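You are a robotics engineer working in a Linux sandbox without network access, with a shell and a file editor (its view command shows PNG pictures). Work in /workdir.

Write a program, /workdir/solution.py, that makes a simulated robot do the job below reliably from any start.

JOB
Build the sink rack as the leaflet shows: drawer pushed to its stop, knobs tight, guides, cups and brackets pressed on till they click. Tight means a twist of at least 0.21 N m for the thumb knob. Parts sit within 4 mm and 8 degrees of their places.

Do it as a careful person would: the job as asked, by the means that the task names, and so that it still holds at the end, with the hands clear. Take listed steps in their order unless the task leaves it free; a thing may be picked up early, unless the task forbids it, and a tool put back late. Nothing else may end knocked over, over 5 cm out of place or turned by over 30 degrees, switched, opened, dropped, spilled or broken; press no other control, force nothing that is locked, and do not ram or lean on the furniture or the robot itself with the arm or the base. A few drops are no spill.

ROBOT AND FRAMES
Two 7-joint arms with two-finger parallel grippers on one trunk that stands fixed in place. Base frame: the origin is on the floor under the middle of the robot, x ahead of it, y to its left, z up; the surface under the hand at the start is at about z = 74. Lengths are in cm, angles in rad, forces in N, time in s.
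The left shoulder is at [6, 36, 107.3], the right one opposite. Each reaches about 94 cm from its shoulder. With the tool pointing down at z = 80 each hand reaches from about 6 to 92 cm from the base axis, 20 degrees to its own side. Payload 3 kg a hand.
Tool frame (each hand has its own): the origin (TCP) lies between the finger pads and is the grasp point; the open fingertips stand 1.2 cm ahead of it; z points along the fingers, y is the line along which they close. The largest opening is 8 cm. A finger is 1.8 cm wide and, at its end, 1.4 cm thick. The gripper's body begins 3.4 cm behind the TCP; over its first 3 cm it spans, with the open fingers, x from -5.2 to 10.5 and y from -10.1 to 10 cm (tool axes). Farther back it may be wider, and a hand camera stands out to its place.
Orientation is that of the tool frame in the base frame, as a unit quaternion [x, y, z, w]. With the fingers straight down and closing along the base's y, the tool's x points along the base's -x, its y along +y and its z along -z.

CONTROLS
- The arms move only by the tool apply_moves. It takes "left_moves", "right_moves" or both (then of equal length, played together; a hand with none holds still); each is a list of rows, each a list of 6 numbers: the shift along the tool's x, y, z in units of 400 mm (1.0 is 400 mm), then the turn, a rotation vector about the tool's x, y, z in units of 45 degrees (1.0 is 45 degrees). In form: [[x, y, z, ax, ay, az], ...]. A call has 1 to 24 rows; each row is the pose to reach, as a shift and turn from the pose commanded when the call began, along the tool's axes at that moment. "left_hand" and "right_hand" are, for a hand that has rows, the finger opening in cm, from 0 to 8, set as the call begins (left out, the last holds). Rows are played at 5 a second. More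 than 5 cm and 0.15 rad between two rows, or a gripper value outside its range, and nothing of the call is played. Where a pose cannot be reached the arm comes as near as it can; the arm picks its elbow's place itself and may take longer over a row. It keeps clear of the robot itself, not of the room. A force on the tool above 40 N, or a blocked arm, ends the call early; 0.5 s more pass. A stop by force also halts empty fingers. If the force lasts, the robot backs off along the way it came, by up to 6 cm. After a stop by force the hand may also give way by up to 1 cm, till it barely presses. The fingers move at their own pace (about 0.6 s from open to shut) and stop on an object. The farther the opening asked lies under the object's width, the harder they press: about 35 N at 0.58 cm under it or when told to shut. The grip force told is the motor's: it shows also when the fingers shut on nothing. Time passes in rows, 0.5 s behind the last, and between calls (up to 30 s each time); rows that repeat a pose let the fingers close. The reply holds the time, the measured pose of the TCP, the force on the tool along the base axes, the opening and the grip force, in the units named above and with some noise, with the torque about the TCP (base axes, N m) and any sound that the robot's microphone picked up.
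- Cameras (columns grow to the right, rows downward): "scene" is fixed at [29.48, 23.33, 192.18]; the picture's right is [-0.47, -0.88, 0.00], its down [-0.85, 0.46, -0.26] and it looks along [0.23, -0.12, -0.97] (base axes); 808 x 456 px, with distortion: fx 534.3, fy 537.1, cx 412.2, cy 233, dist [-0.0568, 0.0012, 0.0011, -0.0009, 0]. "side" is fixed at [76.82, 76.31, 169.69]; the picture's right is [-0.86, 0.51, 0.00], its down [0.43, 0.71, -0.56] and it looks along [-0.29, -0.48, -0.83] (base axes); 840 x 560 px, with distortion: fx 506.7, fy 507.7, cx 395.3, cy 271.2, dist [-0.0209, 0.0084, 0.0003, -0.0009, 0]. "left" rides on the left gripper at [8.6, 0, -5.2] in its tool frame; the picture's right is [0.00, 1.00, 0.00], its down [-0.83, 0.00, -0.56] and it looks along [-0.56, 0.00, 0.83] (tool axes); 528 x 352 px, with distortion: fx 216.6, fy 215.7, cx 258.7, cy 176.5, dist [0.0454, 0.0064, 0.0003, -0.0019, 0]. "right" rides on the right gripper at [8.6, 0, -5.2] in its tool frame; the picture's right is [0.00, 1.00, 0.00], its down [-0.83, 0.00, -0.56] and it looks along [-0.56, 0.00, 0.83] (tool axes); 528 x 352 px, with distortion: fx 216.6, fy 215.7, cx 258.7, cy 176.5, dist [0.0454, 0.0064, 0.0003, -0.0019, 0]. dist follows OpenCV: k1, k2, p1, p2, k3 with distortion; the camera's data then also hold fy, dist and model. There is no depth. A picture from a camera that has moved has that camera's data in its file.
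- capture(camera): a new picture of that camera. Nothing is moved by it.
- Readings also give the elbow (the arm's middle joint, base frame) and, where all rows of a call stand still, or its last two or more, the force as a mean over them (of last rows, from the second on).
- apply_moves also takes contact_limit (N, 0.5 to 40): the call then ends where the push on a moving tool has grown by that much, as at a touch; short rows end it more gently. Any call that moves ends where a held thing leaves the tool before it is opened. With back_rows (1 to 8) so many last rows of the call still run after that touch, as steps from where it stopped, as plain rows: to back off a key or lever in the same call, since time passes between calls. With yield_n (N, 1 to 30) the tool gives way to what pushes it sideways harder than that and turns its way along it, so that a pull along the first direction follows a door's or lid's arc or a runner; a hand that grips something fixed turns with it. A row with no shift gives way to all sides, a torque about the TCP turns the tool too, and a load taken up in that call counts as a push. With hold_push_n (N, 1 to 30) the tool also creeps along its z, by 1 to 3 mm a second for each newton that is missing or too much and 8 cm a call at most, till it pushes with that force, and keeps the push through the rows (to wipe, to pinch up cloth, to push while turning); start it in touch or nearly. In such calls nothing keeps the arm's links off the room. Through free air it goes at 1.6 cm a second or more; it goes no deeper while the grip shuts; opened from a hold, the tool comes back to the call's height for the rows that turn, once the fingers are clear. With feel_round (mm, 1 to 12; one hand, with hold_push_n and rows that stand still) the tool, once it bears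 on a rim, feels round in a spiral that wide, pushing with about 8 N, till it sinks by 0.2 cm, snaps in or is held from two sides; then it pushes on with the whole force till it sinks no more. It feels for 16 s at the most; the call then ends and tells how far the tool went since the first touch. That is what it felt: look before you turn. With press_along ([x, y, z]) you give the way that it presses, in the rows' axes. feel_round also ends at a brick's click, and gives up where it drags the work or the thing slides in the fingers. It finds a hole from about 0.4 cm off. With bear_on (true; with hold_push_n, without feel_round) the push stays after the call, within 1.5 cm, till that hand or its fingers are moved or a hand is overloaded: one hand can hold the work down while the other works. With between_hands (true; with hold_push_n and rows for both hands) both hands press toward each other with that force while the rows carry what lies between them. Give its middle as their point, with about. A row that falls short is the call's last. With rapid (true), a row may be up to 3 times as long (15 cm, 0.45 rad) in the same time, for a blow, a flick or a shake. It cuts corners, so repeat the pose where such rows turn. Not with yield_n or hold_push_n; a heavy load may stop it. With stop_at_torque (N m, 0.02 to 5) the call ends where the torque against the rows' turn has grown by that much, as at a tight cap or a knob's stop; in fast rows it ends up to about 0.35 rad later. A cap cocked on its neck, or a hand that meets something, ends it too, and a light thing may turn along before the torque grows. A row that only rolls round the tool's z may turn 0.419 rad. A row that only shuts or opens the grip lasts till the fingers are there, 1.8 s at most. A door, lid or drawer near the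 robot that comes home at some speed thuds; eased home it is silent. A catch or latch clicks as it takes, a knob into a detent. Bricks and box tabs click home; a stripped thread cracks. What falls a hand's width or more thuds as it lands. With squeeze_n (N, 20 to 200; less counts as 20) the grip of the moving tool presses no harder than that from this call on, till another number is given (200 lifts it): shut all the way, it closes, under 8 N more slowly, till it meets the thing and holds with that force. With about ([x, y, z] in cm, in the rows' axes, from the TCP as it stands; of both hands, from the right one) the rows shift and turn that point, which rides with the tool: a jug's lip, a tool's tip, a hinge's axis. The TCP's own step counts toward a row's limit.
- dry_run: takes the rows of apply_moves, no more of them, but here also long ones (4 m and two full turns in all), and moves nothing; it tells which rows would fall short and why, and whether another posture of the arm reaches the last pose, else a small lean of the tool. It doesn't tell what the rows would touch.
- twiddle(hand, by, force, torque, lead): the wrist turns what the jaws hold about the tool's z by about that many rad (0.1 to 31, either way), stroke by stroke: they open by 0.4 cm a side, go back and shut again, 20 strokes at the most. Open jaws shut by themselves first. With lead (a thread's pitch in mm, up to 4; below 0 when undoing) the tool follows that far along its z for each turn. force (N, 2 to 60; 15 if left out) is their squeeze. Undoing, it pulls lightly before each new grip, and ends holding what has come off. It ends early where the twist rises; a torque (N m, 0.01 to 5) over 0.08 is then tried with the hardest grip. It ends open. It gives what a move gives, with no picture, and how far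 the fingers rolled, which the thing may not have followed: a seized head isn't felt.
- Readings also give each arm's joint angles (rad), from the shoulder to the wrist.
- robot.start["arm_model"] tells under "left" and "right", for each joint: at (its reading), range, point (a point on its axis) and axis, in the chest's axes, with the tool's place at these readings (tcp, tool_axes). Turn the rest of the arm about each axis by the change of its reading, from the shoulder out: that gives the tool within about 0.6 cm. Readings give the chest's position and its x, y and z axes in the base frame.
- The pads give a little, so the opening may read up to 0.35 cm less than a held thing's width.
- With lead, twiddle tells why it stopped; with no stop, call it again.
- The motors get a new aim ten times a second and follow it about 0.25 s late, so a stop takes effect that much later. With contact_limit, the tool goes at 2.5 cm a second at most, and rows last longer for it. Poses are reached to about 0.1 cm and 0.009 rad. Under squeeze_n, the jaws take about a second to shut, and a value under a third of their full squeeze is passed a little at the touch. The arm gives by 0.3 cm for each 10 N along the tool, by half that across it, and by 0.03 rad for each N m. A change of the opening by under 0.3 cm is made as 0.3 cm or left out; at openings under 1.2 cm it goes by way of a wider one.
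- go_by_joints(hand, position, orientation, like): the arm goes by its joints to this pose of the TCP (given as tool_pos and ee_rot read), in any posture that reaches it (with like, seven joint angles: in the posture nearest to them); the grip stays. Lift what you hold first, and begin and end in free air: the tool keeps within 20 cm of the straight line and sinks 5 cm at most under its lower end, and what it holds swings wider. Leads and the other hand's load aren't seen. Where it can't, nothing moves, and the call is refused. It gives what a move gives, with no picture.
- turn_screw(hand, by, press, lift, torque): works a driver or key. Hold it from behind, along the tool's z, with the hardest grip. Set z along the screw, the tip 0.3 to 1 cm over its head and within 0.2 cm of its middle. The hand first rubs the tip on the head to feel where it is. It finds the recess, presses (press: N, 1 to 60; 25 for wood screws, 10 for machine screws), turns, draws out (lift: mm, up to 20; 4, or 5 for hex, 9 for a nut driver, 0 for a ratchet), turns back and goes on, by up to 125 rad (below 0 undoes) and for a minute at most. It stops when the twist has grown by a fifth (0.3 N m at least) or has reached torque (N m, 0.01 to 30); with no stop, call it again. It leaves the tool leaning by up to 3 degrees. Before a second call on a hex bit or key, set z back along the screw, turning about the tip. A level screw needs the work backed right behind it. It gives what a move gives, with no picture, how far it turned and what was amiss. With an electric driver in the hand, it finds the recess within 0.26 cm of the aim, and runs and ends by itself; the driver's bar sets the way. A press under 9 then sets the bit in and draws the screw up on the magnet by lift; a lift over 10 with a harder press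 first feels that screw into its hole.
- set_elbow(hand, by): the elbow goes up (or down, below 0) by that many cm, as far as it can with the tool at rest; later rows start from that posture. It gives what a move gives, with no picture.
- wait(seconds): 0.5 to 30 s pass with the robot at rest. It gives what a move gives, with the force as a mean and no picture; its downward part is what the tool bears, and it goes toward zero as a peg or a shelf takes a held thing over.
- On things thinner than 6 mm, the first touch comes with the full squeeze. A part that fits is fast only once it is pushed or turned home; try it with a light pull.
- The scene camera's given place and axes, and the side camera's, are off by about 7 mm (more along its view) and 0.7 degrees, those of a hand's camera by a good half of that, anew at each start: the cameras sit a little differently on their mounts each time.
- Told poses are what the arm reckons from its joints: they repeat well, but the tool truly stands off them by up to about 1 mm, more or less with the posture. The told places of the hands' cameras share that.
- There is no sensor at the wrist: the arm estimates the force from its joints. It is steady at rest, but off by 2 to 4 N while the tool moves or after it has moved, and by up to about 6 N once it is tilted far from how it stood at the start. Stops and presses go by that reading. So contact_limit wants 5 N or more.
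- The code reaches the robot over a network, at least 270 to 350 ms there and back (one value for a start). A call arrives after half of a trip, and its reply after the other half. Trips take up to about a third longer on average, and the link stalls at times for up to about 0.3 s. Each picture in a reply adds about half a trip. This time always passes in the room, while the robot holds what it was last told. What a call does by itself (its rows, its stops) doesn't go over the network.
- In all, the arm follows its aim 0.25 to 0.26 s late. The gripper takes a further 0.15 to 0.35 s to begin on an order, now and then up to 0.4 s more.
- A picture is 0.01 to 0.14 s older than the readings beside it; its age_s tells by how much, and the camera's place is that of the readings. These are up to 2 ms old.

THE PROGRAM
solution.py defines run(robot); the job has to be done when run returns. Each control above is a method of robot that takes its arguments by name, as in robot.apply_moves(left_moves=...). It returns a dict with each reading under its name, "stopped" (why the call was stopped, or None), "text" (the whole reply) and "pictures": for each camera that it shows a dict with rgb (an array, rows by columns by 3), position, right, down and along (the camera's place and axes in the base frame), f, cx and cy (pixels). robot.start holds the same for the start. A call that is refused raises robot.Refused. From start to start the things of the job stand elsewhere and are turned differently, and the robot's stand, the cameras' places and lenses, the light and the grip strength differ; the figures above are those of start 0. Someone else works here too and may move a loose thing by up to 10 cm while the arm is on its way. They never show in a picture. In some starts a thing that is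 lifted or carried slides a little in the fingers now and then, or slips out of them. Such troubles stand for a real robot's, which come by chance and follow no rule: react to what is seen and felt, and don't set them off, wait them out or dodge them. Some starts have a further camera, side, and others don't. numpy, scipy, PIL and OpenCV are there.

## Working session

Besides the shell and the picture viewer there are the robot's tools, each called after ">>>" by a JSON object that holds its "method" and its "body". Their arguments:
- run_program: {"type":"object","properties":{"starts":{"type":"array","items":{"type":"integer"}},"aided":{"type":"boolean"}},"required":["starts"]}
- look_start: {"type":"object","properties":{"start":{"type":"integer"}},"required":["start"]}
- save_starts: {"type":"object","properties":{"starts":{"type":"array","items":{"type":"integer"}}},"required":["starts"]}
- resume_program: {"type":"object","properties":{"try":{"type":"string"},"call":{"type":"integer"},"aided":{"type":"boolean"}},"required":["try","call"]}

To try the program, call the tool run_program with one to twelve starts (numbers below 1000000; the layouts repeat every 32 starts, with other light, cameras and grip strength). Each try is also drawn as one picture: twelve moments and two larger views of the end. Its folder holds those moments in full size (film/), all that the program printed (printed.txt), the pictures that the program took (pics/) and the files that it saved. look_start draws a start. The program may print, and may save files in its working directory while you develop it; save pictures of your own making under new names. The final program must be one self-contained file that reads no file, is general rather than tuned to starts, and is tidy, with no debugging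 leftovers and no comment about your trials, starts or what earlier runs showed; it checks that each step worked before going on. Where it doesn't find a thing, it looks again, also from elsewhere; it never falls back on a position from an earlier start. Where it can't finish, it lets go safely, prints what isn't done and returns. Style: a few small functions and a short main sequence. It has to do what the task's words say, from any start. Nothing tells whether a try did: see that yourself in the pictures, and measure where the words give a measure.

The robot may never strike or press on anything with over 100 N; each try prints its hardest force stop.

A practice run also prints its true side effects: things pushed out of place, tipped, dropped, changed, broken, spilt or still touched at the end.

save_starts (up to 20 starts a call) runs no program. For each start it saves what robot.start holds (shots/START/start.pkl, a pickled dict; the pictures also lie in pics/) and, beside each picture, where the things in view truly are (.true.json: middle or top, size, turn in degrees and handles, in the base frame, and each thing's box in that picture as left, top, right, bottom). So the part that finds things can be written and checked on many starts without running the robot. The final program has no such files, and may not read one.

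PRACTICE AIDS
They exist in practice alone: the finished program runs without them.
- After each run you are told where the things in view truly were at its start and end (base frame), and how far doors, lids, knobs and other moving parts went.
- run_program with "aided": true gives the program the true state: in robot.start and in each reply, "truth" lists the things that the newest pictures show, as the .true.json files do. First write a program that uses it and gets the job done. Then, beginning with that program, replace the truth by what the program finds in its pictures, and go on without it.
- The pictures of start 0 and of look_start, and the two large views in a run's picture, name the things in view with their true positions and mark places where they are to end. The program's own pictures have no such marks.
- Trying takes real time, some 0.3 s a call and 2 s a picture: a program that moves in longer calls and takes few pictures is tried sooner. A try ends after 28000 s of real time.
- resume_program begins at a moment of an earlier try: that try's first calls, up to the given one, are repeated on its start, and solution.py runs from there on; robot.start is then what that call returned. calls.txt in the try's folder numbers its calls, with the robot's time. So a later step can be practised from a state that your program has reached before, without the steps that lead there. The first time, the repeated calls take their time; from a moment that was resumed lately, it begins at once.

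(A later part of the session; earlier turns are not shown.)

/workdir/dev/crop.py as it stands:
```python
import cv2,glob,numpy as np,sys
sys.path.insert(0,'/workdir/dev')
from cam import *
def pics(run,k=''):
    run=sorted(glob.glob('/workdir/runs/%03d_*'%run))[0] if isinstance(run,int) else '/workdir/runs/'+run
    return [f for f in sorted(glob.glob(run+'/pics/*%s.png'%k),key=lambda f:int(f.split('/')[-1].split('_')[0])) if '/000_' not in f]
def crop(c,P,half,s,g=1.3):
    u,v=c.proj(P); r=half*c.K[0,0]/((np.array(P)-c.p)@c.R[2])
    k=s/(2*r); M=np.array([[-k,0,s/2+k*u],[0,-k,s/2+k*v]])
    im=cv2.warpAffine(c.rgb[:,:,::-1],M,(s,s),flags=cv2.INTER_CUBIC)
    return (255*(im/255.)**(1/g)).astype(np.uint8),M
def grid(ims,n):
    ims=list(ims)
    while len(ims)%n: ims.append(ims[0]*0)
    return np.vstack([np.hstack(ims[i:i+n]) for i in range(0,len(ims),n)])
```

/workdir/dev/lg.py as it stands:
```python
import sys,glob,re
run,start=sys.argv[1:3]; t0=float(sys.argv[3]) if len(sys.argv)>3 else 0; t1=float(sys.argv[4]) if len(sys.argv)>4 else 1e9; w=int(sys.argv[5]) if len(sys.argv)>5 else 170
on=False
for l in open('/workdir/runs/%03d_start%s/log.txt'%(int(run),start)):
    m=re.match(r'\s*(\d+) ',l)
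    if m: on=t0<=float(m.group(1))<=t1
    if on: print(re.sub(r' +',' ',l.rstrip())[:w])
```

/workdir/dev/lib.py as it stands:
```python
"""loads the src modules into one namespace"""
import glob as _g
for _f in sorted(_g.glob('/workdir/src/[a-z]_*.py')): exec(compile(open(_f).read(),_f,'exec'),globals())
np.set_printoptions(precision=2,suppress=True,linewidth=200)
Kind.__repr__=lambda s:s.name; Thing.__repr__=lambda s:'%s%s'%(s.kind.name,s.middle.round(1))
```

```bash
cd /workdir/dev && python lg.py 30 87 2200 2660 200 | head -90; grep -n "UNSEEN" ../src/*.py; cat rs.py; cat off.py | head -60
```

```text
2214 twiddle fingers rolled: 12.008 | strokes: 6 [ 0.07 -0.12 -0.03] [-0.7 0.4 0.2] 4.14 [ 0.42 0.38 0.03 1.96 -0.03 0.81 -0.56]
2214 rack 1 0.42 [-0.01 0.02 -0.04 -0.01 -0. -0.02]
2214 knob [-0.01 -0.1 4.03]
2232 STOP 759 the twist at the wrist rose to the torque asked for
2232 twiddle fingers rolled: 0.82 | strokes: 2 | stopped: the twist at the wrist rose to the torque asked for [ 0.3 -0.05 0.06] [-1.1 -1.4 0.6] 4.14 [ 0.39 0.37 0.06 1.96 -0.04 0.81 -0.58]
2238 rack 2 0.38 [ 0.02 -0.01 -0. -0.15 -0.05 0.04]
2238 check knob 0.77 2 [-0.03 -0.12 -0.05 -0.14 1.19 -2.57] 0.13 1.2
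2240 CHECKPOINT 12 765
2250 inspect bracket [ 83.7 -49. 74.8] 2 1.22 [0. 0.]
2250 pick bracket [ 83.7 -49. 74.8] right [-0.9 0. 0.8] 1.1 0.7 9.2 0.4 0.9 [ 0.23 0.16 -0.96]
2254 front 1.34
2254 shift [0.02 0.34]
2261 clasp right 1.1 1.07 35.5 [-1.6 -1.6 0.7] -0.0
2264 held right 1 1.07 [0. 0.] [-0.09 0. -0. 0.05 -0.13 -0. ]
2264 options right inf 8.8 14
2264 meeting 8 7.0 [55. 29. 89.] [[-0.06, 0.41, -0.91], [0.01, -0.99, -0.16]]
2273 the bracket has left the right hand
2286 find rack 3 1.28 [0.09 0.01]
2286 rack 3 0.54 [ 0.02 0. -0.04 0.08 -0.03 0.01]
2306 gather bracket 0.46 [ 91.3 -27.8 74.8]
2323 inspect bracket [ 91.3 -27.8 74.8] 2 1.21 [ 11.3 177.6]
2335 inspect bracket [ 96.9 -40.3 74.8] 2 1.13 [0.1 0.4]
2343 inspect bracket [ 96.8 -40.3 74.8] 3 1.15 [0.1 0.2]
2355 inspect bracket [46.7 -4.9 74.8] 2 1.26 [0. 0.3]
2355 pick bracket [46.6 -4.9 74.8] right [-0.8 0. 0.8] 1.1 0.7 9.5 0.0 0.9 [-0.09 -0.03 -1. ]
2359 front 1.23
2359 shift [0.02 0.26]
2366 clasp right 1.1 1.07 34.8 [-1.3 -1.1 1.4] 0.07
2369 held right 1 1.07 [0. 0.] [-0.06 0. -0.06 0.4 0.07 0.24]
2369 options right inf 9.5 16
2369 meeting 8 5.4 [65. 30. 86.] [[0.58, 0.26, -0.77], [-0.13, -0.9, -0.41]]
2389 held right 2 1.07 [0.69 0.69] [ 0.01 0.01 -0.06 -0.02 0.22 0.45]
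2396 clasp left 1.2 1.15 35.4 [-0.4 -1.1 -1.1] 0.01
2400 held left 2 1.15 [0.59 0.59] [-0.04 0.01 -0.01 0.23 0.47 0.37]
2404 options left inf 5.1 0
2404 meeting 8 9.7 [ 71. 21. 102.] [[0.45, -0.89, 0.01], [-0.21, 0.94, -0.26]]
2415 held left 2 1.15 [0.66 0.66] [-0.06 -0.01 0.05 -0.01 0.22 0.16]
2421 clasp right 1.1 1.05 35.2 [-1.5 -2.4 1.8] -0.08
2426 held right 2 1.05 [0.67 0.67] [-0.02 -0.02 0.06 -0.24 0.09 -0.05]
2430 options right 1.5 8.7 14
2433 held right 1 1.05 [0.63 0.67] [-0.07 0.01 0.06 -0.02 0.3 -0.1 ]
2433 rack 1 0.38 [-0.03 -0. 0.03 0.08 0.05 0.06]
2436 rack 2 0.33 [-0.01 -0. 0.03 0.04 0.04 -0.08]
2442 touch [0.36 0.35] [-1.2 -1.4 0.9] ose now lies on the row's line, as far along as the tool got
2442 height [ 0.03 -0.02 0.15]
2446 touch [0.53 0.42] [-1. -1.7 -0.6] ose now lies on the row's line, as far along as the tool got
2446 height [-0.01 0.03 0.32]
2449 touch [0.39 0.32] [-2. -1.9 0.5] ose now lies on the row's line, as far along as the tool got
2449 height [-0.02 0.07 0.18]
2453 touch [0.55 0.42] [-1.8 -1.3 -0.7] ose now lies on the row's line, as far along as the tool got
2453 height [-0.02 -0.01 0.34]
2456 touch [0.56 0.11] [-2.8 -1.5 -1. ] ose now lies on the row's line, as far along as the tool got
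2456 height [0.02 0.01 0.36]
2459 SOUND heard: snap
2459 press 15.0 {} heard: snap
2459 height [-0.01 -0.02 0.04]
2468 rack 2 0.45 [ 0.01 0.02 -0.03 0. -0. 0.03]
2468 check bracket 1.17 3 [-0.03 0.01 -0. 0.4 -0.18 -0.02] 0.04 0.4
2470 CHECKPOINT 13 882
2503 inspect bracket [ 96.9 -40.3 74.7] 2 1.14 [0.1 0.3]
2503 pick bracket [ 96.8 -40.3 74.8] left [0. 0. 1.] 1.1 0.7 inf 0.0 0.45 [-0.99 -0.15 -0. ]
2503 there is no way to take the bracket
2517 find rack 3 1.2 [0.06 0.01]
2517 rack 3 0.51 [ 0.01 -0. -0.03 -0.17 0.01 -0.02]
2552 inspect bracket [ 96.8 -40.3 74.8] 2 1.17 [0. 0.1]
2552 pick bracket [ 96.8 -40.3 74.8] left [0. 0. 1.] 1.1 0.7 inf 0.0 0.45 [-0.99 -0.15 -0. ]
2552 there is no way to take the bracket
2563 find rack 3 1.3 [0.02 0.01]
2563 rack 3 0.61 [ 0. 0. -0.01 0.04 -0. 0.01]
2597 inspect bracket [ 96.8 -40.3 74.8] 2 1.15 [0.1 0.2]
2597 pick bracket [ 96.9 -40.3 74.8] left [0. 0. 1.] 1.1 0.7 inf 0.0 0.45 [-0.99 -0.15 -0. ]
2597 there is no way to take the bracket
2608 find rack 3 1.31 [0.04 0. ]
2608 rack 3 0.6 [-0. -0.01 0.01 -0.07 0.01 0. ]
2640 inspect bracket [ 96.9 -40.3 74.8] 2 1.18 [0.1 0.3]
2640 pick bracket [ 96.8 -40.3 74.8] left [0. 0. 1.] 1.1 0.7 inf 0.0 0.45 [-0.99 -0.15 -0. ]
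2640 there is no way to take the bracket
2651 find rack 3 1.29 [0.02 0.03]
2651 rack 3 0.6 [-0. -0.01 0.01 -0.05 -0.02 -0.01]
../src/b_models.py:313:UNSEEN = Thing(Kind('room that may be taken', Shape([block((25, 110), (-70, 85), (0, 15), 'white'),
../src/e_look.py:127:        return Relief(self.without(*left_out) if self.known else [UNSEEN], self.ground)
"""a Shop as it was at a picture of a run"""
from plan import *
def shop_at(run,start,t):
    r=Run(run,start); i=max(k for k,c in enumerate(r.clocks) if c<=t+0.6); st=r.states[i]
    shop=shop_of(r.dir+'/cp_0.pkl'); shop.things=r.things(i)
    for a in shop.arms:
        d=st['arms'][a.side]; R=shop.readings
        R[a.side+'_tool_pos'],R[a.side+'_ee_rot'],R[a.side+'_joint angles'],R[a.side+'_width']=d['pose'][:3,3],Rotation.from_matrix(d['pose'][:3,:3]).as_quat(),d['joints'],d['width']
        a.hold,a.camera_fix,a.load=d['hold'],d['fix'],d['load'] and r.thing(d['load'])
        if a.load: a.grip=min(a.load.kind.grips,key=lambda g:np.abs(g.pose-inv(a.hold)).sum())
    return shop,r
"""offline views from saved pictures"""
from lib import *
import json,glob,time,pickle
from crop import pics,grid
class FakeArm:
    def __init__(s,side): s.side=side; s.camera_fix=SAME; s.width=8.0; s.other=s; s.pose=SAME; s.load=None
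class Far: load=None; width=8.0; pose=shift(0,0,300)
def load_views(files,width=8.0):
    arms={k:FakeArm(k) for k in('left','right')}; out=[]
    for f in files:
        d=json.load(open(f[:-4]+'.json')); d['rgb']=cv2.imread(f)[:,:,::-1]; a=arms['left' if 'left' in f.split('/')[-1] else 'right']; a.width=width
        a.pose=frame(d['position'],d['along'],np.array(d['down']))@inv(MOUNT); a.other=Far; v=View(a,d); v.name=f; out.append(v)
    return out
def truth(s): 
    T={}
    for f in glob.glob(f'/workdir/shots/{s%32}/pics/*.true.json'):
        for t in json.load(open(f))['things']: T[(t['name'],tuple(t['centre']))]=t
    return list(T.values())
def draw(view,things,s=1.0,g=1.2,mask=False):
    im=cv2.resize(view.rgb[:,:,::-1],None,fx=s,fy=s,interpolation=cv2.INTER_CUBIC); im=(255*(im/255.)**(1/g)).astype(np.uint8)
    if mask: im[cv2.resize(view.free,im.shape[1::-1])==0,2]=160
    for t in things:
        sh=t.kind.shape; i=sh.seen_from(carry(inv(t.pose),view.pose[:3,3])); P=carry(t.pose,sh.points[i]); P=P[view.shows(P)]
        P=P[~view.hidden(P,[o for o in things if o is not t])]
        for u in (view.pixels(P)+0.5)*s-0.5: cv2.circle(im,(int(u[0]*16),int(u[1]*16)),10,(255,255,0),-1,cv2.LINE_AA,4)
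    return im
def zoom(view,things,centre,half,size=400,g=1.3):
    u=view.pixels(np.array(centre,float)); r=half*216/max(3,carry(inv(view.pose),centre)[2]); s=size/2/r
    M=np.array([[s,0,size/2-s*u[0]],[0,s,size/2-s*u[1]]]); im=cv2.warpAffine(view.rgb[:,:,::-1],M,(size,size),flags=cv2.INTER_CUBIC); im=(255*(im/255.)**(1/g)).astype(np.uint8)
    for t in things:
        sh=t.kind.shape; i=sh.seen_from(carry(inv(t.pose),view.pose[:3,3])); P=carry(t.pose,sh.points[i]); P=P[view.shows(P)]
        P=P[~view.hidden(P,[o for o in things if o is not t])]
        for u in view.pixels(P)@M[:,:2].T+M[:,2]: cv2.circle(im,(int(u[0]*16),int(u[1]*16)),14,(255,255,0),-1,cv2.LINE_AA,4)
    return im
class Run:
    """views and states of a try"""
    def __init__(s,run,start=None):
        s.dir=glob.glob('/workdir/runs/%03d_start%s*'%(run,'' if start is None else start))[0] if start is None else '/workdir/runs/%03d_start%d'%(run,start)
        s.states=[]; f=open(s.dir+'/states.pkl','rb')
        try:
            while 1: s.states.append(pickle.load(f))
        except EOFError: pass
        s.files=[p for p in sorted(glob.glob(s.dir+'/pics/*.png'),key=lambda f:int(f.split('/')[-1].split('_')[0])) if '/000_' not in p][-len(s.states):]
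        s.arms={k:FakeArm(k) for k in('left','right')}; s.arms['left'].other=s.arms['right']; s.arms['right'].other=s.arms['left']
        s.calls=[t['calls'] for t in s.states]; s.clocks=[t['clock'] for t in s.states]
        try: s.end=pickle.load(open(s.dir+'/end.pkl','rb'))
        except Exception: s.end=s.states[-1]
    def view(s,i,fix=None):
        st=s.states[i]
        for k,a in s.arms.items():
            d=st['arms'][k]; a.pose,a.width,a.hold=d['pose'],d['width'],d['hold']; a.load=d['load'] and s.thing(d['load']); a.camera_fix=s.end['arms'][k]['fix']
        d=json.load(open(s.files[i][:-4]+'.json')); d['rgb']=cv2.imread(s.files[i])[:,:,::-1]; v=View(s.arms[st['side']],d); v.i=i; v.clock=st['clock']; return v
    def at(s,t0,t1=None): return [s.view(i) for i,c in enumerate(s.clocks) if t0<=c<=(t1 or t0+1)]
    def before(s,t,n): return [s.view(i) for i in [i for i,c in enumerate(s.clocks) if c<=t+0.6][-n:]]
    def thing(s,p): return Thing(globals()[p[0]],p[1].copy(),p[2])
    def things(s,i=None): return [s.thing(p) for p in (s.end if i is None else s.states[i])['things']]
def label(im,text): cv2.putText(im,text,(4,14),0,0.5,(0,0,255),1); return im
def save(ims,n,name='a'): cv2.imwrite('/workdir/v/%s.png'%name,grid(ims,n))

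def held(r,i):
```

View /workdir/runs/030_start87/film.png

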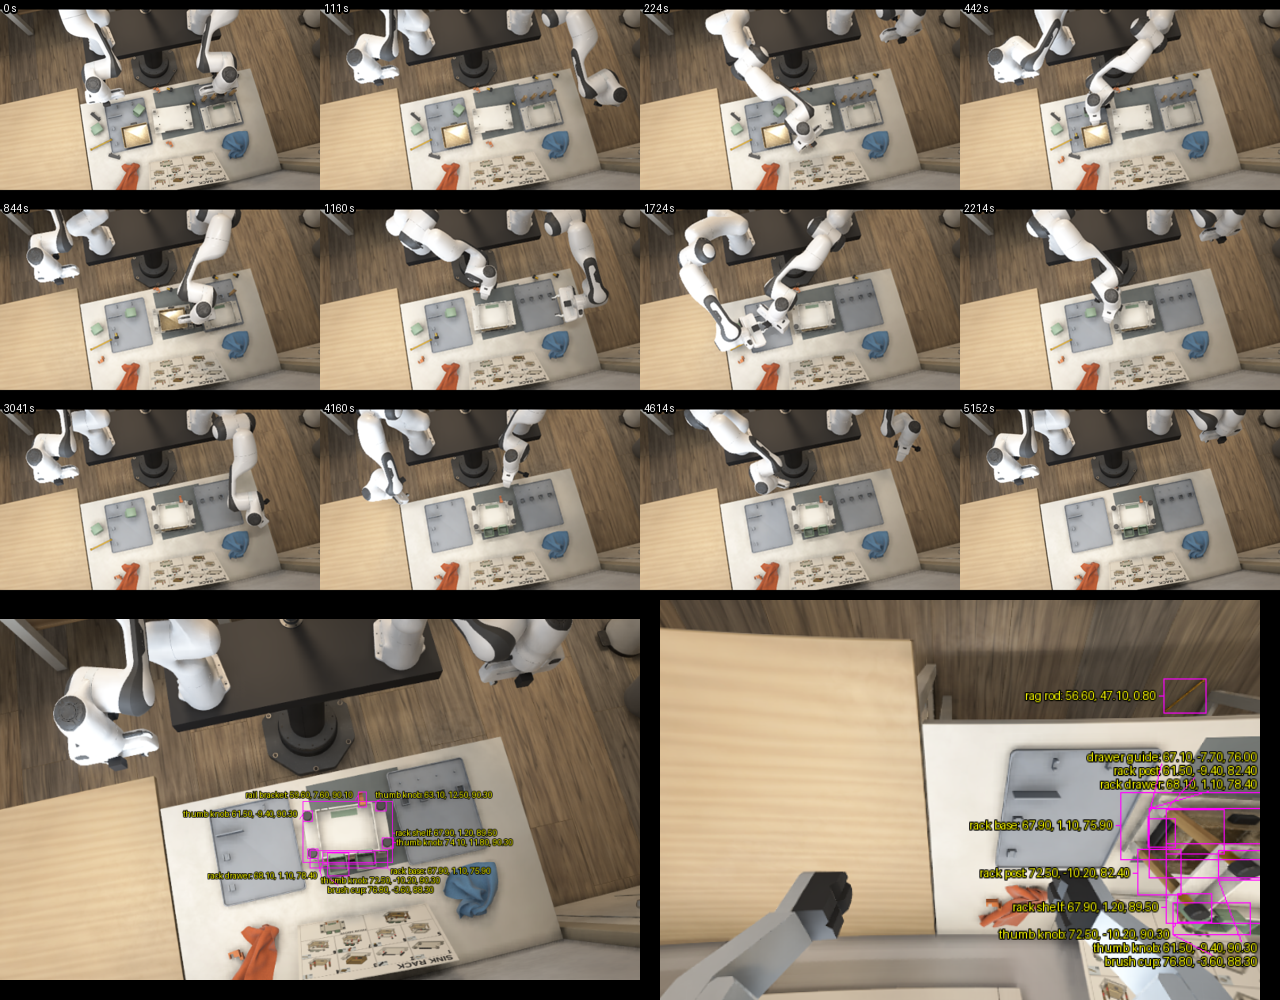

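```bash
cd /workdir/dev && awk '$2>2258 && $2<2280' ../runs/030_start87/trace.txt | cut -c1-190; cat ../src/c_motion.py
```

```text
773 2258.7 apply_moves right 7 [81.85, -47.97, 75.86] [-0.12, 0.983, 0.063, 0.123] [-0.068, 1.054, -0.145, 1.304, 0.529, 0.642, -0.775] [-2.0, -1.5, 0.8] 2.52
774 2260.7 apply_moves right 3 [81.83, -47.98, 75.86] [-0.121, 0.983, 0.062, 0.126] [-0.07, 1.051, -0.141, 1.314, 0.534, 0.628, -0.782] [-1.6, -1.6, 0.7] 1.07
775 2262.5 apply_moves right 5 [81.86, -47.99, 78.37] [-0.121, 0.983, 0.062, 0.126] [-0.065, 0.998, -0.15, 1.342, 0.522, 0.653, -0.771] [-1.3, 0.2, -1.5] 1.07
776 2263.8 apply_moves right 2 [81.89, -47.91, 81.4] [-0.121, 0.983, 0.062, 0.126] [-0.056, 0.937, -0.161, 1.37, 0.506, 0.686, -0.754] [-0.2, -0.8, -0.1] 1.07
778 2268.3 apply_moves left 14 [56.89, 44.33, 90.11] [-0.028, 0.764, -0.645, -0.015] [-0.766, 0.642, 0.258, 1.923, 0.941, 1.611, -0.937] [-1.4, -0.6, 0.6] 7.96
780 2273.2 apply_moves right 21 [78.94, -39.41, 86.93] [-0.192, 0.972, 0.07, 0.116] [0.042, 0.723, -0.134, 1.593, 0.45, 0.686, -0.773] [-0.6, -0.8, -0.5] 0.0
781 2278.4 apply_moves left 21 [59.21, 1.32, 106.93] [0.0, 1.0, 0.001, -0.001] [-0.023, 0.333, 0.684, 1.714, -0.227, 1.178, 0.721] [-0.8, -1.4, -0.4] 7.96


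# ------------------------------------------------------------------ room to move

class Relief:
    """How high things stand over each spot of the table, as they are and grown sideways."""
    CELL, CORNER, SIZE = 0.2, np.array([15.0, -80.0]), np.array([520, 880])

    def __init__(self, things, ground):
        self.top = ground.astype(np.float32)
        for thing in things:
            for piece in thing.kind.shape.pieces:
                self.add(piece, thing.pose)
        self.near, self.wide = (cv2.dilate(self.top, np.ones((size, size))) for size in (3, 21))

    def crowding(self):
        """How much stands round each spot."""
        return cv2.GaussianBlur(self.wide - TABLE, (0, 0), 5 / self.CELL)

    def add(self, piece, pose):
        corners = carry(pose, piece.corners)
        cells = (corners[:, :2] - self.CORNER) / self.CELL
        low, high = (np.clip(end, 0, self.SIZE).astype(int) for end in (cells.min(0) - 1, cells.max(0) + 2))
        if (high > low).all():
            covered = np.zeros(high - low, np.uint8)
            cv2.fillConvexPoly(covered, cv2.convexHull(((cells - low)[:, ::-1] * 16).astype(np.int32)), 1, shift=4)
            spots = self.CORNER + (np.argwhere(covered) + low) * self.CELL - pose[:2, 3]
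            normals = piece.normals @ pose[:3, :3].T
            up = normals[:, 2] > 0.3
            roof = pose[2, 3] + ((piece.offsets[up] - spots @ normals[up, :2].T) / normals[up, 2]).min(1)
            window = self.top[low[0]:high[0], low[1]:high[1]]
            window[covered > 0] = np.maximum(window[covered > 0], np.minimum(roof, corners[:, 2].max()))

    @classmethod
    def under(cls, points, layer):
        cells = np.clip(np.rint((points[..., :2] - cls.CORNER) / cls.CELL).astype(int), 0, cls.SIZE - 1)
        return layer[cells[..., 0], cells[..., 1]]

    def headroom(self, points, layer):
        """Least height of each set of points over what lies under them."""
        return (points[..., 2] - self.under(points, layer)).min(-1)


BALL_BOTTOM = np.vstack([-Z] + [np.c_[circle(np.sin(a), sides=10), np.full(10, -np.cos(a))] for a in (0.7, 1.35)])


def undersides(balls):
    points = balls[..., None, :3] + balls[..., None, 3:] * BALL_BOTTOM
    return points.reshape(*balls.shape[:-2], -1, 3)


def apart(balls, others):
    """Least gap between two sets of balls (x, y, z, radius)."""
    a, b = balls[..., :, None, :], others[..., None, :, :]
    return (np.linalg.norm(a[..., :3] - b[..., :3], axis=-1) - a[..., 3] - b[..., 3]).min((-1, -2))


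def between(start, goal, step=4.7, long_way=False):
    """Poses on the straight way to the goal; `long_way` rolls the other way round the tool's axis."""
    change = inv(start) @ goal
    x, y, z, w = Rotation.from_matrix(change[:3, :3]).as_quat()
    roll = (np.degrees(2 * np.arctan2(z, w)) + 180) % 360 - 180
    swing = twist(change @ turn(Z, -roll))[3:]
    roll -= 360 * np.sign(roll) * long_way
    angle = np.hypot(np.linalg.norm(swing), np.radians(roll))
    count = int(max(np.linalg.norm(change[:3, 3]) / step, angle / 0.14)) + 1
    return [start @ untwist(np.r_[change[:3, 3], swing] * t) @ turn(Z, roll * t) for t in np.arange(1, count + 1) / count]


def arch(heights):
    """The lowest line without dips that stays over the heights."""
    line = np.array(heights, float)
    for i, j in itertools.combinations(range(len(line)), 2):
        line[i:j + 1] = np.maximum(line[i:j + 1], np.linspace(heights[i], heights[j], j - i + 1))
    return line


# ------------------------------------------------------------------ the arms

DOWN = frame((0, 0, 0), -Z, Y)
EASY_POSTURE = np.array([0, 0.2, 0, 1.9, 0, 1.0, 0])
POSTURE_PULL = np.array([0, 0, 0.25, 0, 0.08, 0, 0])
CRAMP = np.array([8, 8, 8, 18, 8, 8, 8])
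EASY_REACH, FULL_REACH, LOOSE_TOP = 51, 79, TABLE + 6


@dataclass
class Way:
    """Poses that `rise` and `poses` that go on to a goal. The arm would `miss` them by that much; the way is `clear` if the
    other arm leaves room, and `smooth` if the arm's present posture suits it."""
    rise: list
    poses: list
    miss: float
    clear: bool
    smooth: bool


class Arm:
    """One arm: its readings, its kinematics and what it holds (`load`, by `grip`, at `hold` in the tool's frame)."""

    def __init__(self, shop, side):
        self.shop, self.side, self.load, self.grip, self.hold = shop, side, None, None, SAME
        start = shop.robot.start
        model, chest = start['arm_model'][side], np.array(start['chest axes'])
        self.at, self.home, self.limits = self.joints, self.pose, np.array(model['range'])
        self.limits[3, 0], self.limits[5] = 0.5, (-0.1, 3.0)
        self.axes, self.pivots = np.array(model['axis']) @ chest, np.array(model['point']) @ chest + start['chest position']
        self.screws = np.zeros((7, 4, 4))
        self.screws[:, :3, :3] = np.cross(np.eye(3), unit(self.axes)[:, None])
        self.screws[:, :3, 3] = np.cross(self.pivots, unit(self.axes))
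        self.camera_fix = SAME

    def reading(self, name):
        return np.array(self.shop.readings[f'{self.side}_{name}'], float)

    @property
    def joints(self):
        return self.reading('joint angles')

    @property
    def width(self):
        return float(self.reading('width'))

    @property
    def pose(self):
        pose = shift(self.reading('tool_pos'))
        pose[:3, :3] = Rotation.from_quat(self.reading('ee_rot')).as_matrix()
        return pose

    @property
    def other(self):
        return next(arm for arm in self.shop.arms if arm is not self)

    def reach(self, spot):
        return np.linalg.norm((spot - self.pivots[0])[:2])

    def chain(self, joints):
        """Tool poses, and the joints' pivots and axes, for many postures."""
        angles = (joints - self.at)[:, :, None, None]
        steps = SAME + np.sin(angles) * self.screws + (1 - np.cos(angles)) * (self.screws @ self.screws)
        links = np.stack(list(itertools.accumulate(steps.swapaxes(0, 1), np.matmul)), axis=1)
        pivots, axes = (np.einsum('nkij,kj->nki', links[..., :3, :3], v) for v in (self.pivots, self.axes))
        return links[:, 6] @ self.home, pivots + links[..., :3, 3], axes

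    def approach(self, joints, goals, ease, straighten=0):
        """One step of the postures toward the goals, and how far off they were. On the way the joints `ease` off from the
        ends of their travel, and the arm may `straighten`."""
        tools, pivots, axes = self.chain(joints)
        turning = Rotation.from_matrix(goals[:, :3, :3] @ tools[:, :3, :3].swapaxes(1, 2)).as_rotvec()
        miss = np.c_[(goals - tools)[:, :3, 3] / 40, turning]
        size = np.linalg.norm(miss, axis=1, keepdims=True)
        lever = np.concatenate([np.cross(axes, tools[:, None, :3, 3] - pivots) / 40, axes], axis=2)
        cramp = np.maximum(0, self.limits[:, 0] + 0.4 - joints) - np.maximum(0, joints - self.limits[:, 1] + 0.4)
        drift = 0.3 * ease * cramp - straighten * POSTURE_PULL * joints
        wanted = miss * np.minimum(1, 0.6 / (size + 1e-9)) - np.einsum('nki,nk->ni', lever, drift)
        step = lever @ np.linalg.solve(lever.swapaxes(1, 2) @ lever + 2e-3 * np.eye(6), wanted[..., None])
        return joints + drift + step[..., 0], size[:, 0] * 40

    def strain(self, joints):
        """A cost for postures near the ends of the joints' travel or with a twisted arm."""
        margin = np.minimum(joints - self.limits[:, 0], self.limits[:, 1] - joints)
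        cost = np.maximum(0, 0.5 - margin) ** 2 @ CRAMP + 0.25 * joints[:, 4] ** 2 + 0.25 * joints[:, 2] ** 2
        return np.where(margin.min(1) > 0.08, cost, np.inf)

    def postures(self, goals):
        """A posture for each goal and its strain, endless where the goal is out of reach."""
        joints, roll = np.tile(EASY_POSTURE, (len(goals), 1)), self.limits[6].mean()
        for pull in [1] * 16 + [0] * 5:
            joints, miss = self.approach(joints, goals, pull, pull)
            joints[:, :6] = np.clip(joints[:, :6], *self.limits[:6].T)
            joints[:, 6] = (joints[:, 6] - roll + np.pi) % (2 * np.pi) + roll - np.pi
        return joints, np.where(miss < 0.3, self.strain(joints), np.inf)

    def follow(self, poses):
        """The postures along a way from where the arm is, and the worst miss on it."""
        joints, postures, worst = self.joints[None], [], 0
        for pose in poses:
            for ease in (0.5, 0, 0):
                joints, miss = self.approach(joints, pose[None], ease)
                joints = np.clip(joints, *self.limits.T)
            postures.append(joints[0])
            worst = max(worst, miss[0])
        return np.array(postures), worst

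    def balls(self, joints=None):
        """Balls that cover the arm (the first six) and its hand, for each posture. The forearm bulges on its inner side."""
        tools, pivots, axes = self.chain(self.joints[None] if joints is None else joints)
        wrist, elbow, inward = pivots[:, 5], pivots[:, 3], -np.sign(self.pivots[0, 1]) * axes[:, 5]
        centres = [wrist - 1.5 * inward, wrist + 7.5 * inward, 0.72 * wrist + 0.28 * elbow + 6 * inward,
                   0.4 * wrist + 0.6 * elbow + 1.5 * inward, elbow, (elbow + pivots[:, 0]) / 2]
        centres = np.concatenate([np.stack(centres, axis=1), carry(tools, HAND_BALLS[:, :3])], axis=1)
        radii = np.r_[6.3, 6.3, 7.5, 8.5, 9, 9, HAND_BALLS[:, 3]]
        return np.concatenate([centres, np.broadcast_to(radii[:, None], (*centres.shape[:2], 1))], axis=2)

    def boxes(self):
        """Boxes that cover the hand and its load, in the tool's frame."""
        if not self.load:
            return hand_boxes(0, WIDEST)
        corners = carry(self.hold, self.load.kind.shape.corners)
        return np.vstack([hand_boxes(self.width, self.width), [[corners.min(0), corners.max(0)]]])

    def arm_gaps(self, joints, others):
        """Least gap between this arm and the other, but for that between the hands, for each pair of postures."""
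        mine, theirs = self.balls(joints), self.other.balls(others)
        return np.minimum(apart(mine[:, :6], theirs), apart(mine, theirs[:, :6]))

    def gaps(self, joints):
        """How near this arm comes to the other in each of the postures."""
        hands = box_gaps(self.boxes(), self.other.boxes(), inv(self.chain(joints)[0]) @ self.other.pose)
        return np.minimum(hands, self.arm_gaps(joints, self.other.joints[None]))

    def keeps_clear(self, joints, clearance):
        """Whether the postures stay that far from the other arm, or about as far as this arm is now."""
        return self.gaps(joints).min() > min(clearance, self.gaps(self.joints[None])[0] - 0.5)

    def headroom(self, joints, relief):
        """How high the arm stands over the things under it, in each of the postures."""
        return relief.headroom(undersides(self.balls(joints)[:, :6]), relief.wide)

    def costs(self, goals, relief):
        """Strain of each goal, endless where the arm cannot take it or would touch things; and the postures."""
        joints, strain = self.postures(goals)
        room = self.headroom(joints, relief)
        clear = (room > -0.3) & (backed(goals, 6)[:, 0, 3] < self.shop.wall - 15)
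        return np.where(clear, strain + 1.5 * np.maximum(0, 1.5 - room), np.inf), joints

    def outline(self):
        """Points of the hand and its load, or of the empty hand at any opening, in the tool's frame."""
        if not self.load:
            return hand_skin(0, WIDEST)
        return np.vstack([hand_skin(*[round(self.width, 1)] * 2), carry(self.hold, self.load.kind.shape.points[::3])])

    def play(self, poses, opening=None, **options):
        """Moves through the poses; returns the last reply."""
        if opening is not None:
            options[f'{self.side}_hand'] = float(np.clip(opening, 0, WIDEST))
        for first in range(0, len(poses), 21):
            batch = np.array(between(self.pose, poses[first]) + poses[first + 1:first + 21])
            rows = twist(inv(self.pose) @ batch) / np.repeat([40, np.pi / 4], 3)
            reply = self.shop.call('apply_moves', **{f'{self.side}_moves': rows.tolist()}, **options)
            if reply['stopped'] or np.greater(gap(self.pose, batch[-1]), (1.5, 4)).any():
                break
        return reply

    def glide(self, poses, opening=None):
        """Moves through the poses in free air."""
        stopped = self.play(poses, opening)['stopped']
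        if stopped:
            raise Trouble(f'the {self.side} arm was stopped: {stopped}')

    def slide(self, goal, step=2.5, opening=None):
        self.glide(between(self.pose, goal, step), opening)

    def withdraw(self, distance):
        """Draws the hand back along its axis, slowly at first."""
        start = self.pose
        self.slide(backed(start, 3), 0.8)
        self.slide(backed(start, distance), 3.5)

    def route(self, goal, relief, clearance, long_way=False, inland=False):
        """The way up, over whatever stands between or may have been put there, and down to the goal."""
        start, (step, margin) = self.pose, (2.3, 1.5 + self.load.kind.shape.radius / 4) if self.load else (3.5, 1.5)
        level = np.array([start] + between(start, goal, step, long_way))
        if inland:
            level[:, :2, 3] = self.shop.drawn_in(level[:, :2, 3])
        room = relief.headroom(carry(level, self.outline()), np.maximum(relief.wide, LOOSE_TOP))
        heights = level[:, 2, 3] + np.maximum(0, margin - room)
        for _ in range(2):
            level[:, 2, 3] = arch(heights)
            joints, miss = self.follow(level)
            room = self.headroom(joints, relief)
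            heights = level[:, 2, 3] + np.maximum(0, 1.5 - room)
            if room.min() > 0.5:
                break
        cramped = room[-1] - (level[-1] - goal)[2, 3] < (0 if self.shop.holder else 7) and abs(joints[-1, 2]) > 0.3
        level[:, 2, 3] = arch(heights)
        rise = between(start, level[0], step) + [level[0]] if level[0, 2, 3] > start[2, 3] + 0.2 else []
        poses = [pose for a, b in zip(level, level[1:]) for pose in between(a, b)]
        poses += [level[-1]] + between(level[-1], goal, 2.3) if level[-1, 2, 3] > goal[2, 3] + 0.01 else []
        twisted = abs(self.joints[2]) > 1.4 and not self.shop.holder
        return Way(rise, poses + [goal], miss, self.keeps_clear(joints, clearance), miss < 3 and not (twisted or cramped))

    def way_to(self, goal, clearance):
        """The best way to the goal. A load is kept away from the table's edges if the arm can manage it."""
        relief = self.shop.relief()
        way = self.route(goal, relief, clearance, inland=bool(self.load))
        if self.load and not (way.clear and way.miss < 1):
            way = self.route(goal, relief, clearance)
        return way if way.miss < 1 else min(way, self.route(goal, relief, clearance, long_way=True), key=lambda way: way.miss)

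    def aloft(self, pose):
        """The pose lifted high over the table and drawn in to within easy reach."""
        out = (pose[:3, 3] - self.pivots[0]) * (1, 1, 0)
        return shift(Z * max(0, 116 - pose[2, 3]) - unit(out) * max(0, np.linalg.norm(out) - 68)) @ pose

    def swing_over(self, goal):
        """Takes the tool toward the goal in a fresh posture by way of the joints, high over the table, as far as the robot finds a way."""
        high, above = self.aloft(self.pose), self.aloft(goal)
        way = self.route(high, self.shop.relief(), 0.5)
        if not way.clear:
            return
        self.glide(way.rise + way.poses)
        stops = np.array([shift((high - above)[:3, 3] * part) @ above for part in (0, 0.3, 0.6, 1)] + [high])
        for stop, posture, strain in zip(stops, *self.postures(stops)):
            with contextlib.suppress(Blocked):
                if np.isfinite(strain) and self.keeps_clear(posture[None], 1):
                    self.shop.call('go_by_joints', hand=self.side, position=stop[:3, 3].tolist(),
                                   orientation=Rotation.from_matrix(stop[:3, :3]).as_quat().tolist(), like=posture.tolist())
                    return
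        DEBUG and print('  no swing', self.side, self.joints.round(1))

    def pursue(self, way, opening=None):
        """Follows the way, or else swings over its end and comes down. The fingers open once they have room."""
        goal = way.poses[-1]
        for swing in (not (way.clear and way.smooth), True):
            if swing:
                self.swing_over(goal)
                way = self.way_to(goal, 0.5)
            if way.clear and way.miss < 3:
                if way.rise and (opening or 0) > self.width + 1:
                    self.glide(way.rise)
                    way.rise = []
                self.glide(way.rise + way.poses, opening)
                if np.less(gap(self.pose, goal), (1, 3)).all():
                    return
        raise Blocked(f'the {self.side} arm finds no way')

    def travel(self, goal, opening=None, clearance=3.0):
        """Takes the tool to the goal, clear of the things and of the other arm, which makes room if its hand is empty."""
        way = self.way_to(goal, clearance)
        if not (self.other.load or way.clear and way.smooth):
            self.other.park()
            way = self.way_to(goal, clearance)
        if not way.clear:
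            raise Blocked('the other arm is in the way')
        self.pursue(way, opening)

    def park(self):
        """Takes the hand out of the way, if it can."""
        rest = shift(40, self.pivots[0, 1] * 1.45, 112) @ DOWN
        if gap(self.pose, rest)[0] > 5:
            with contextlib.suppress(Blocked):
                self.pursue(self.way_to(rest, 0.5))
```

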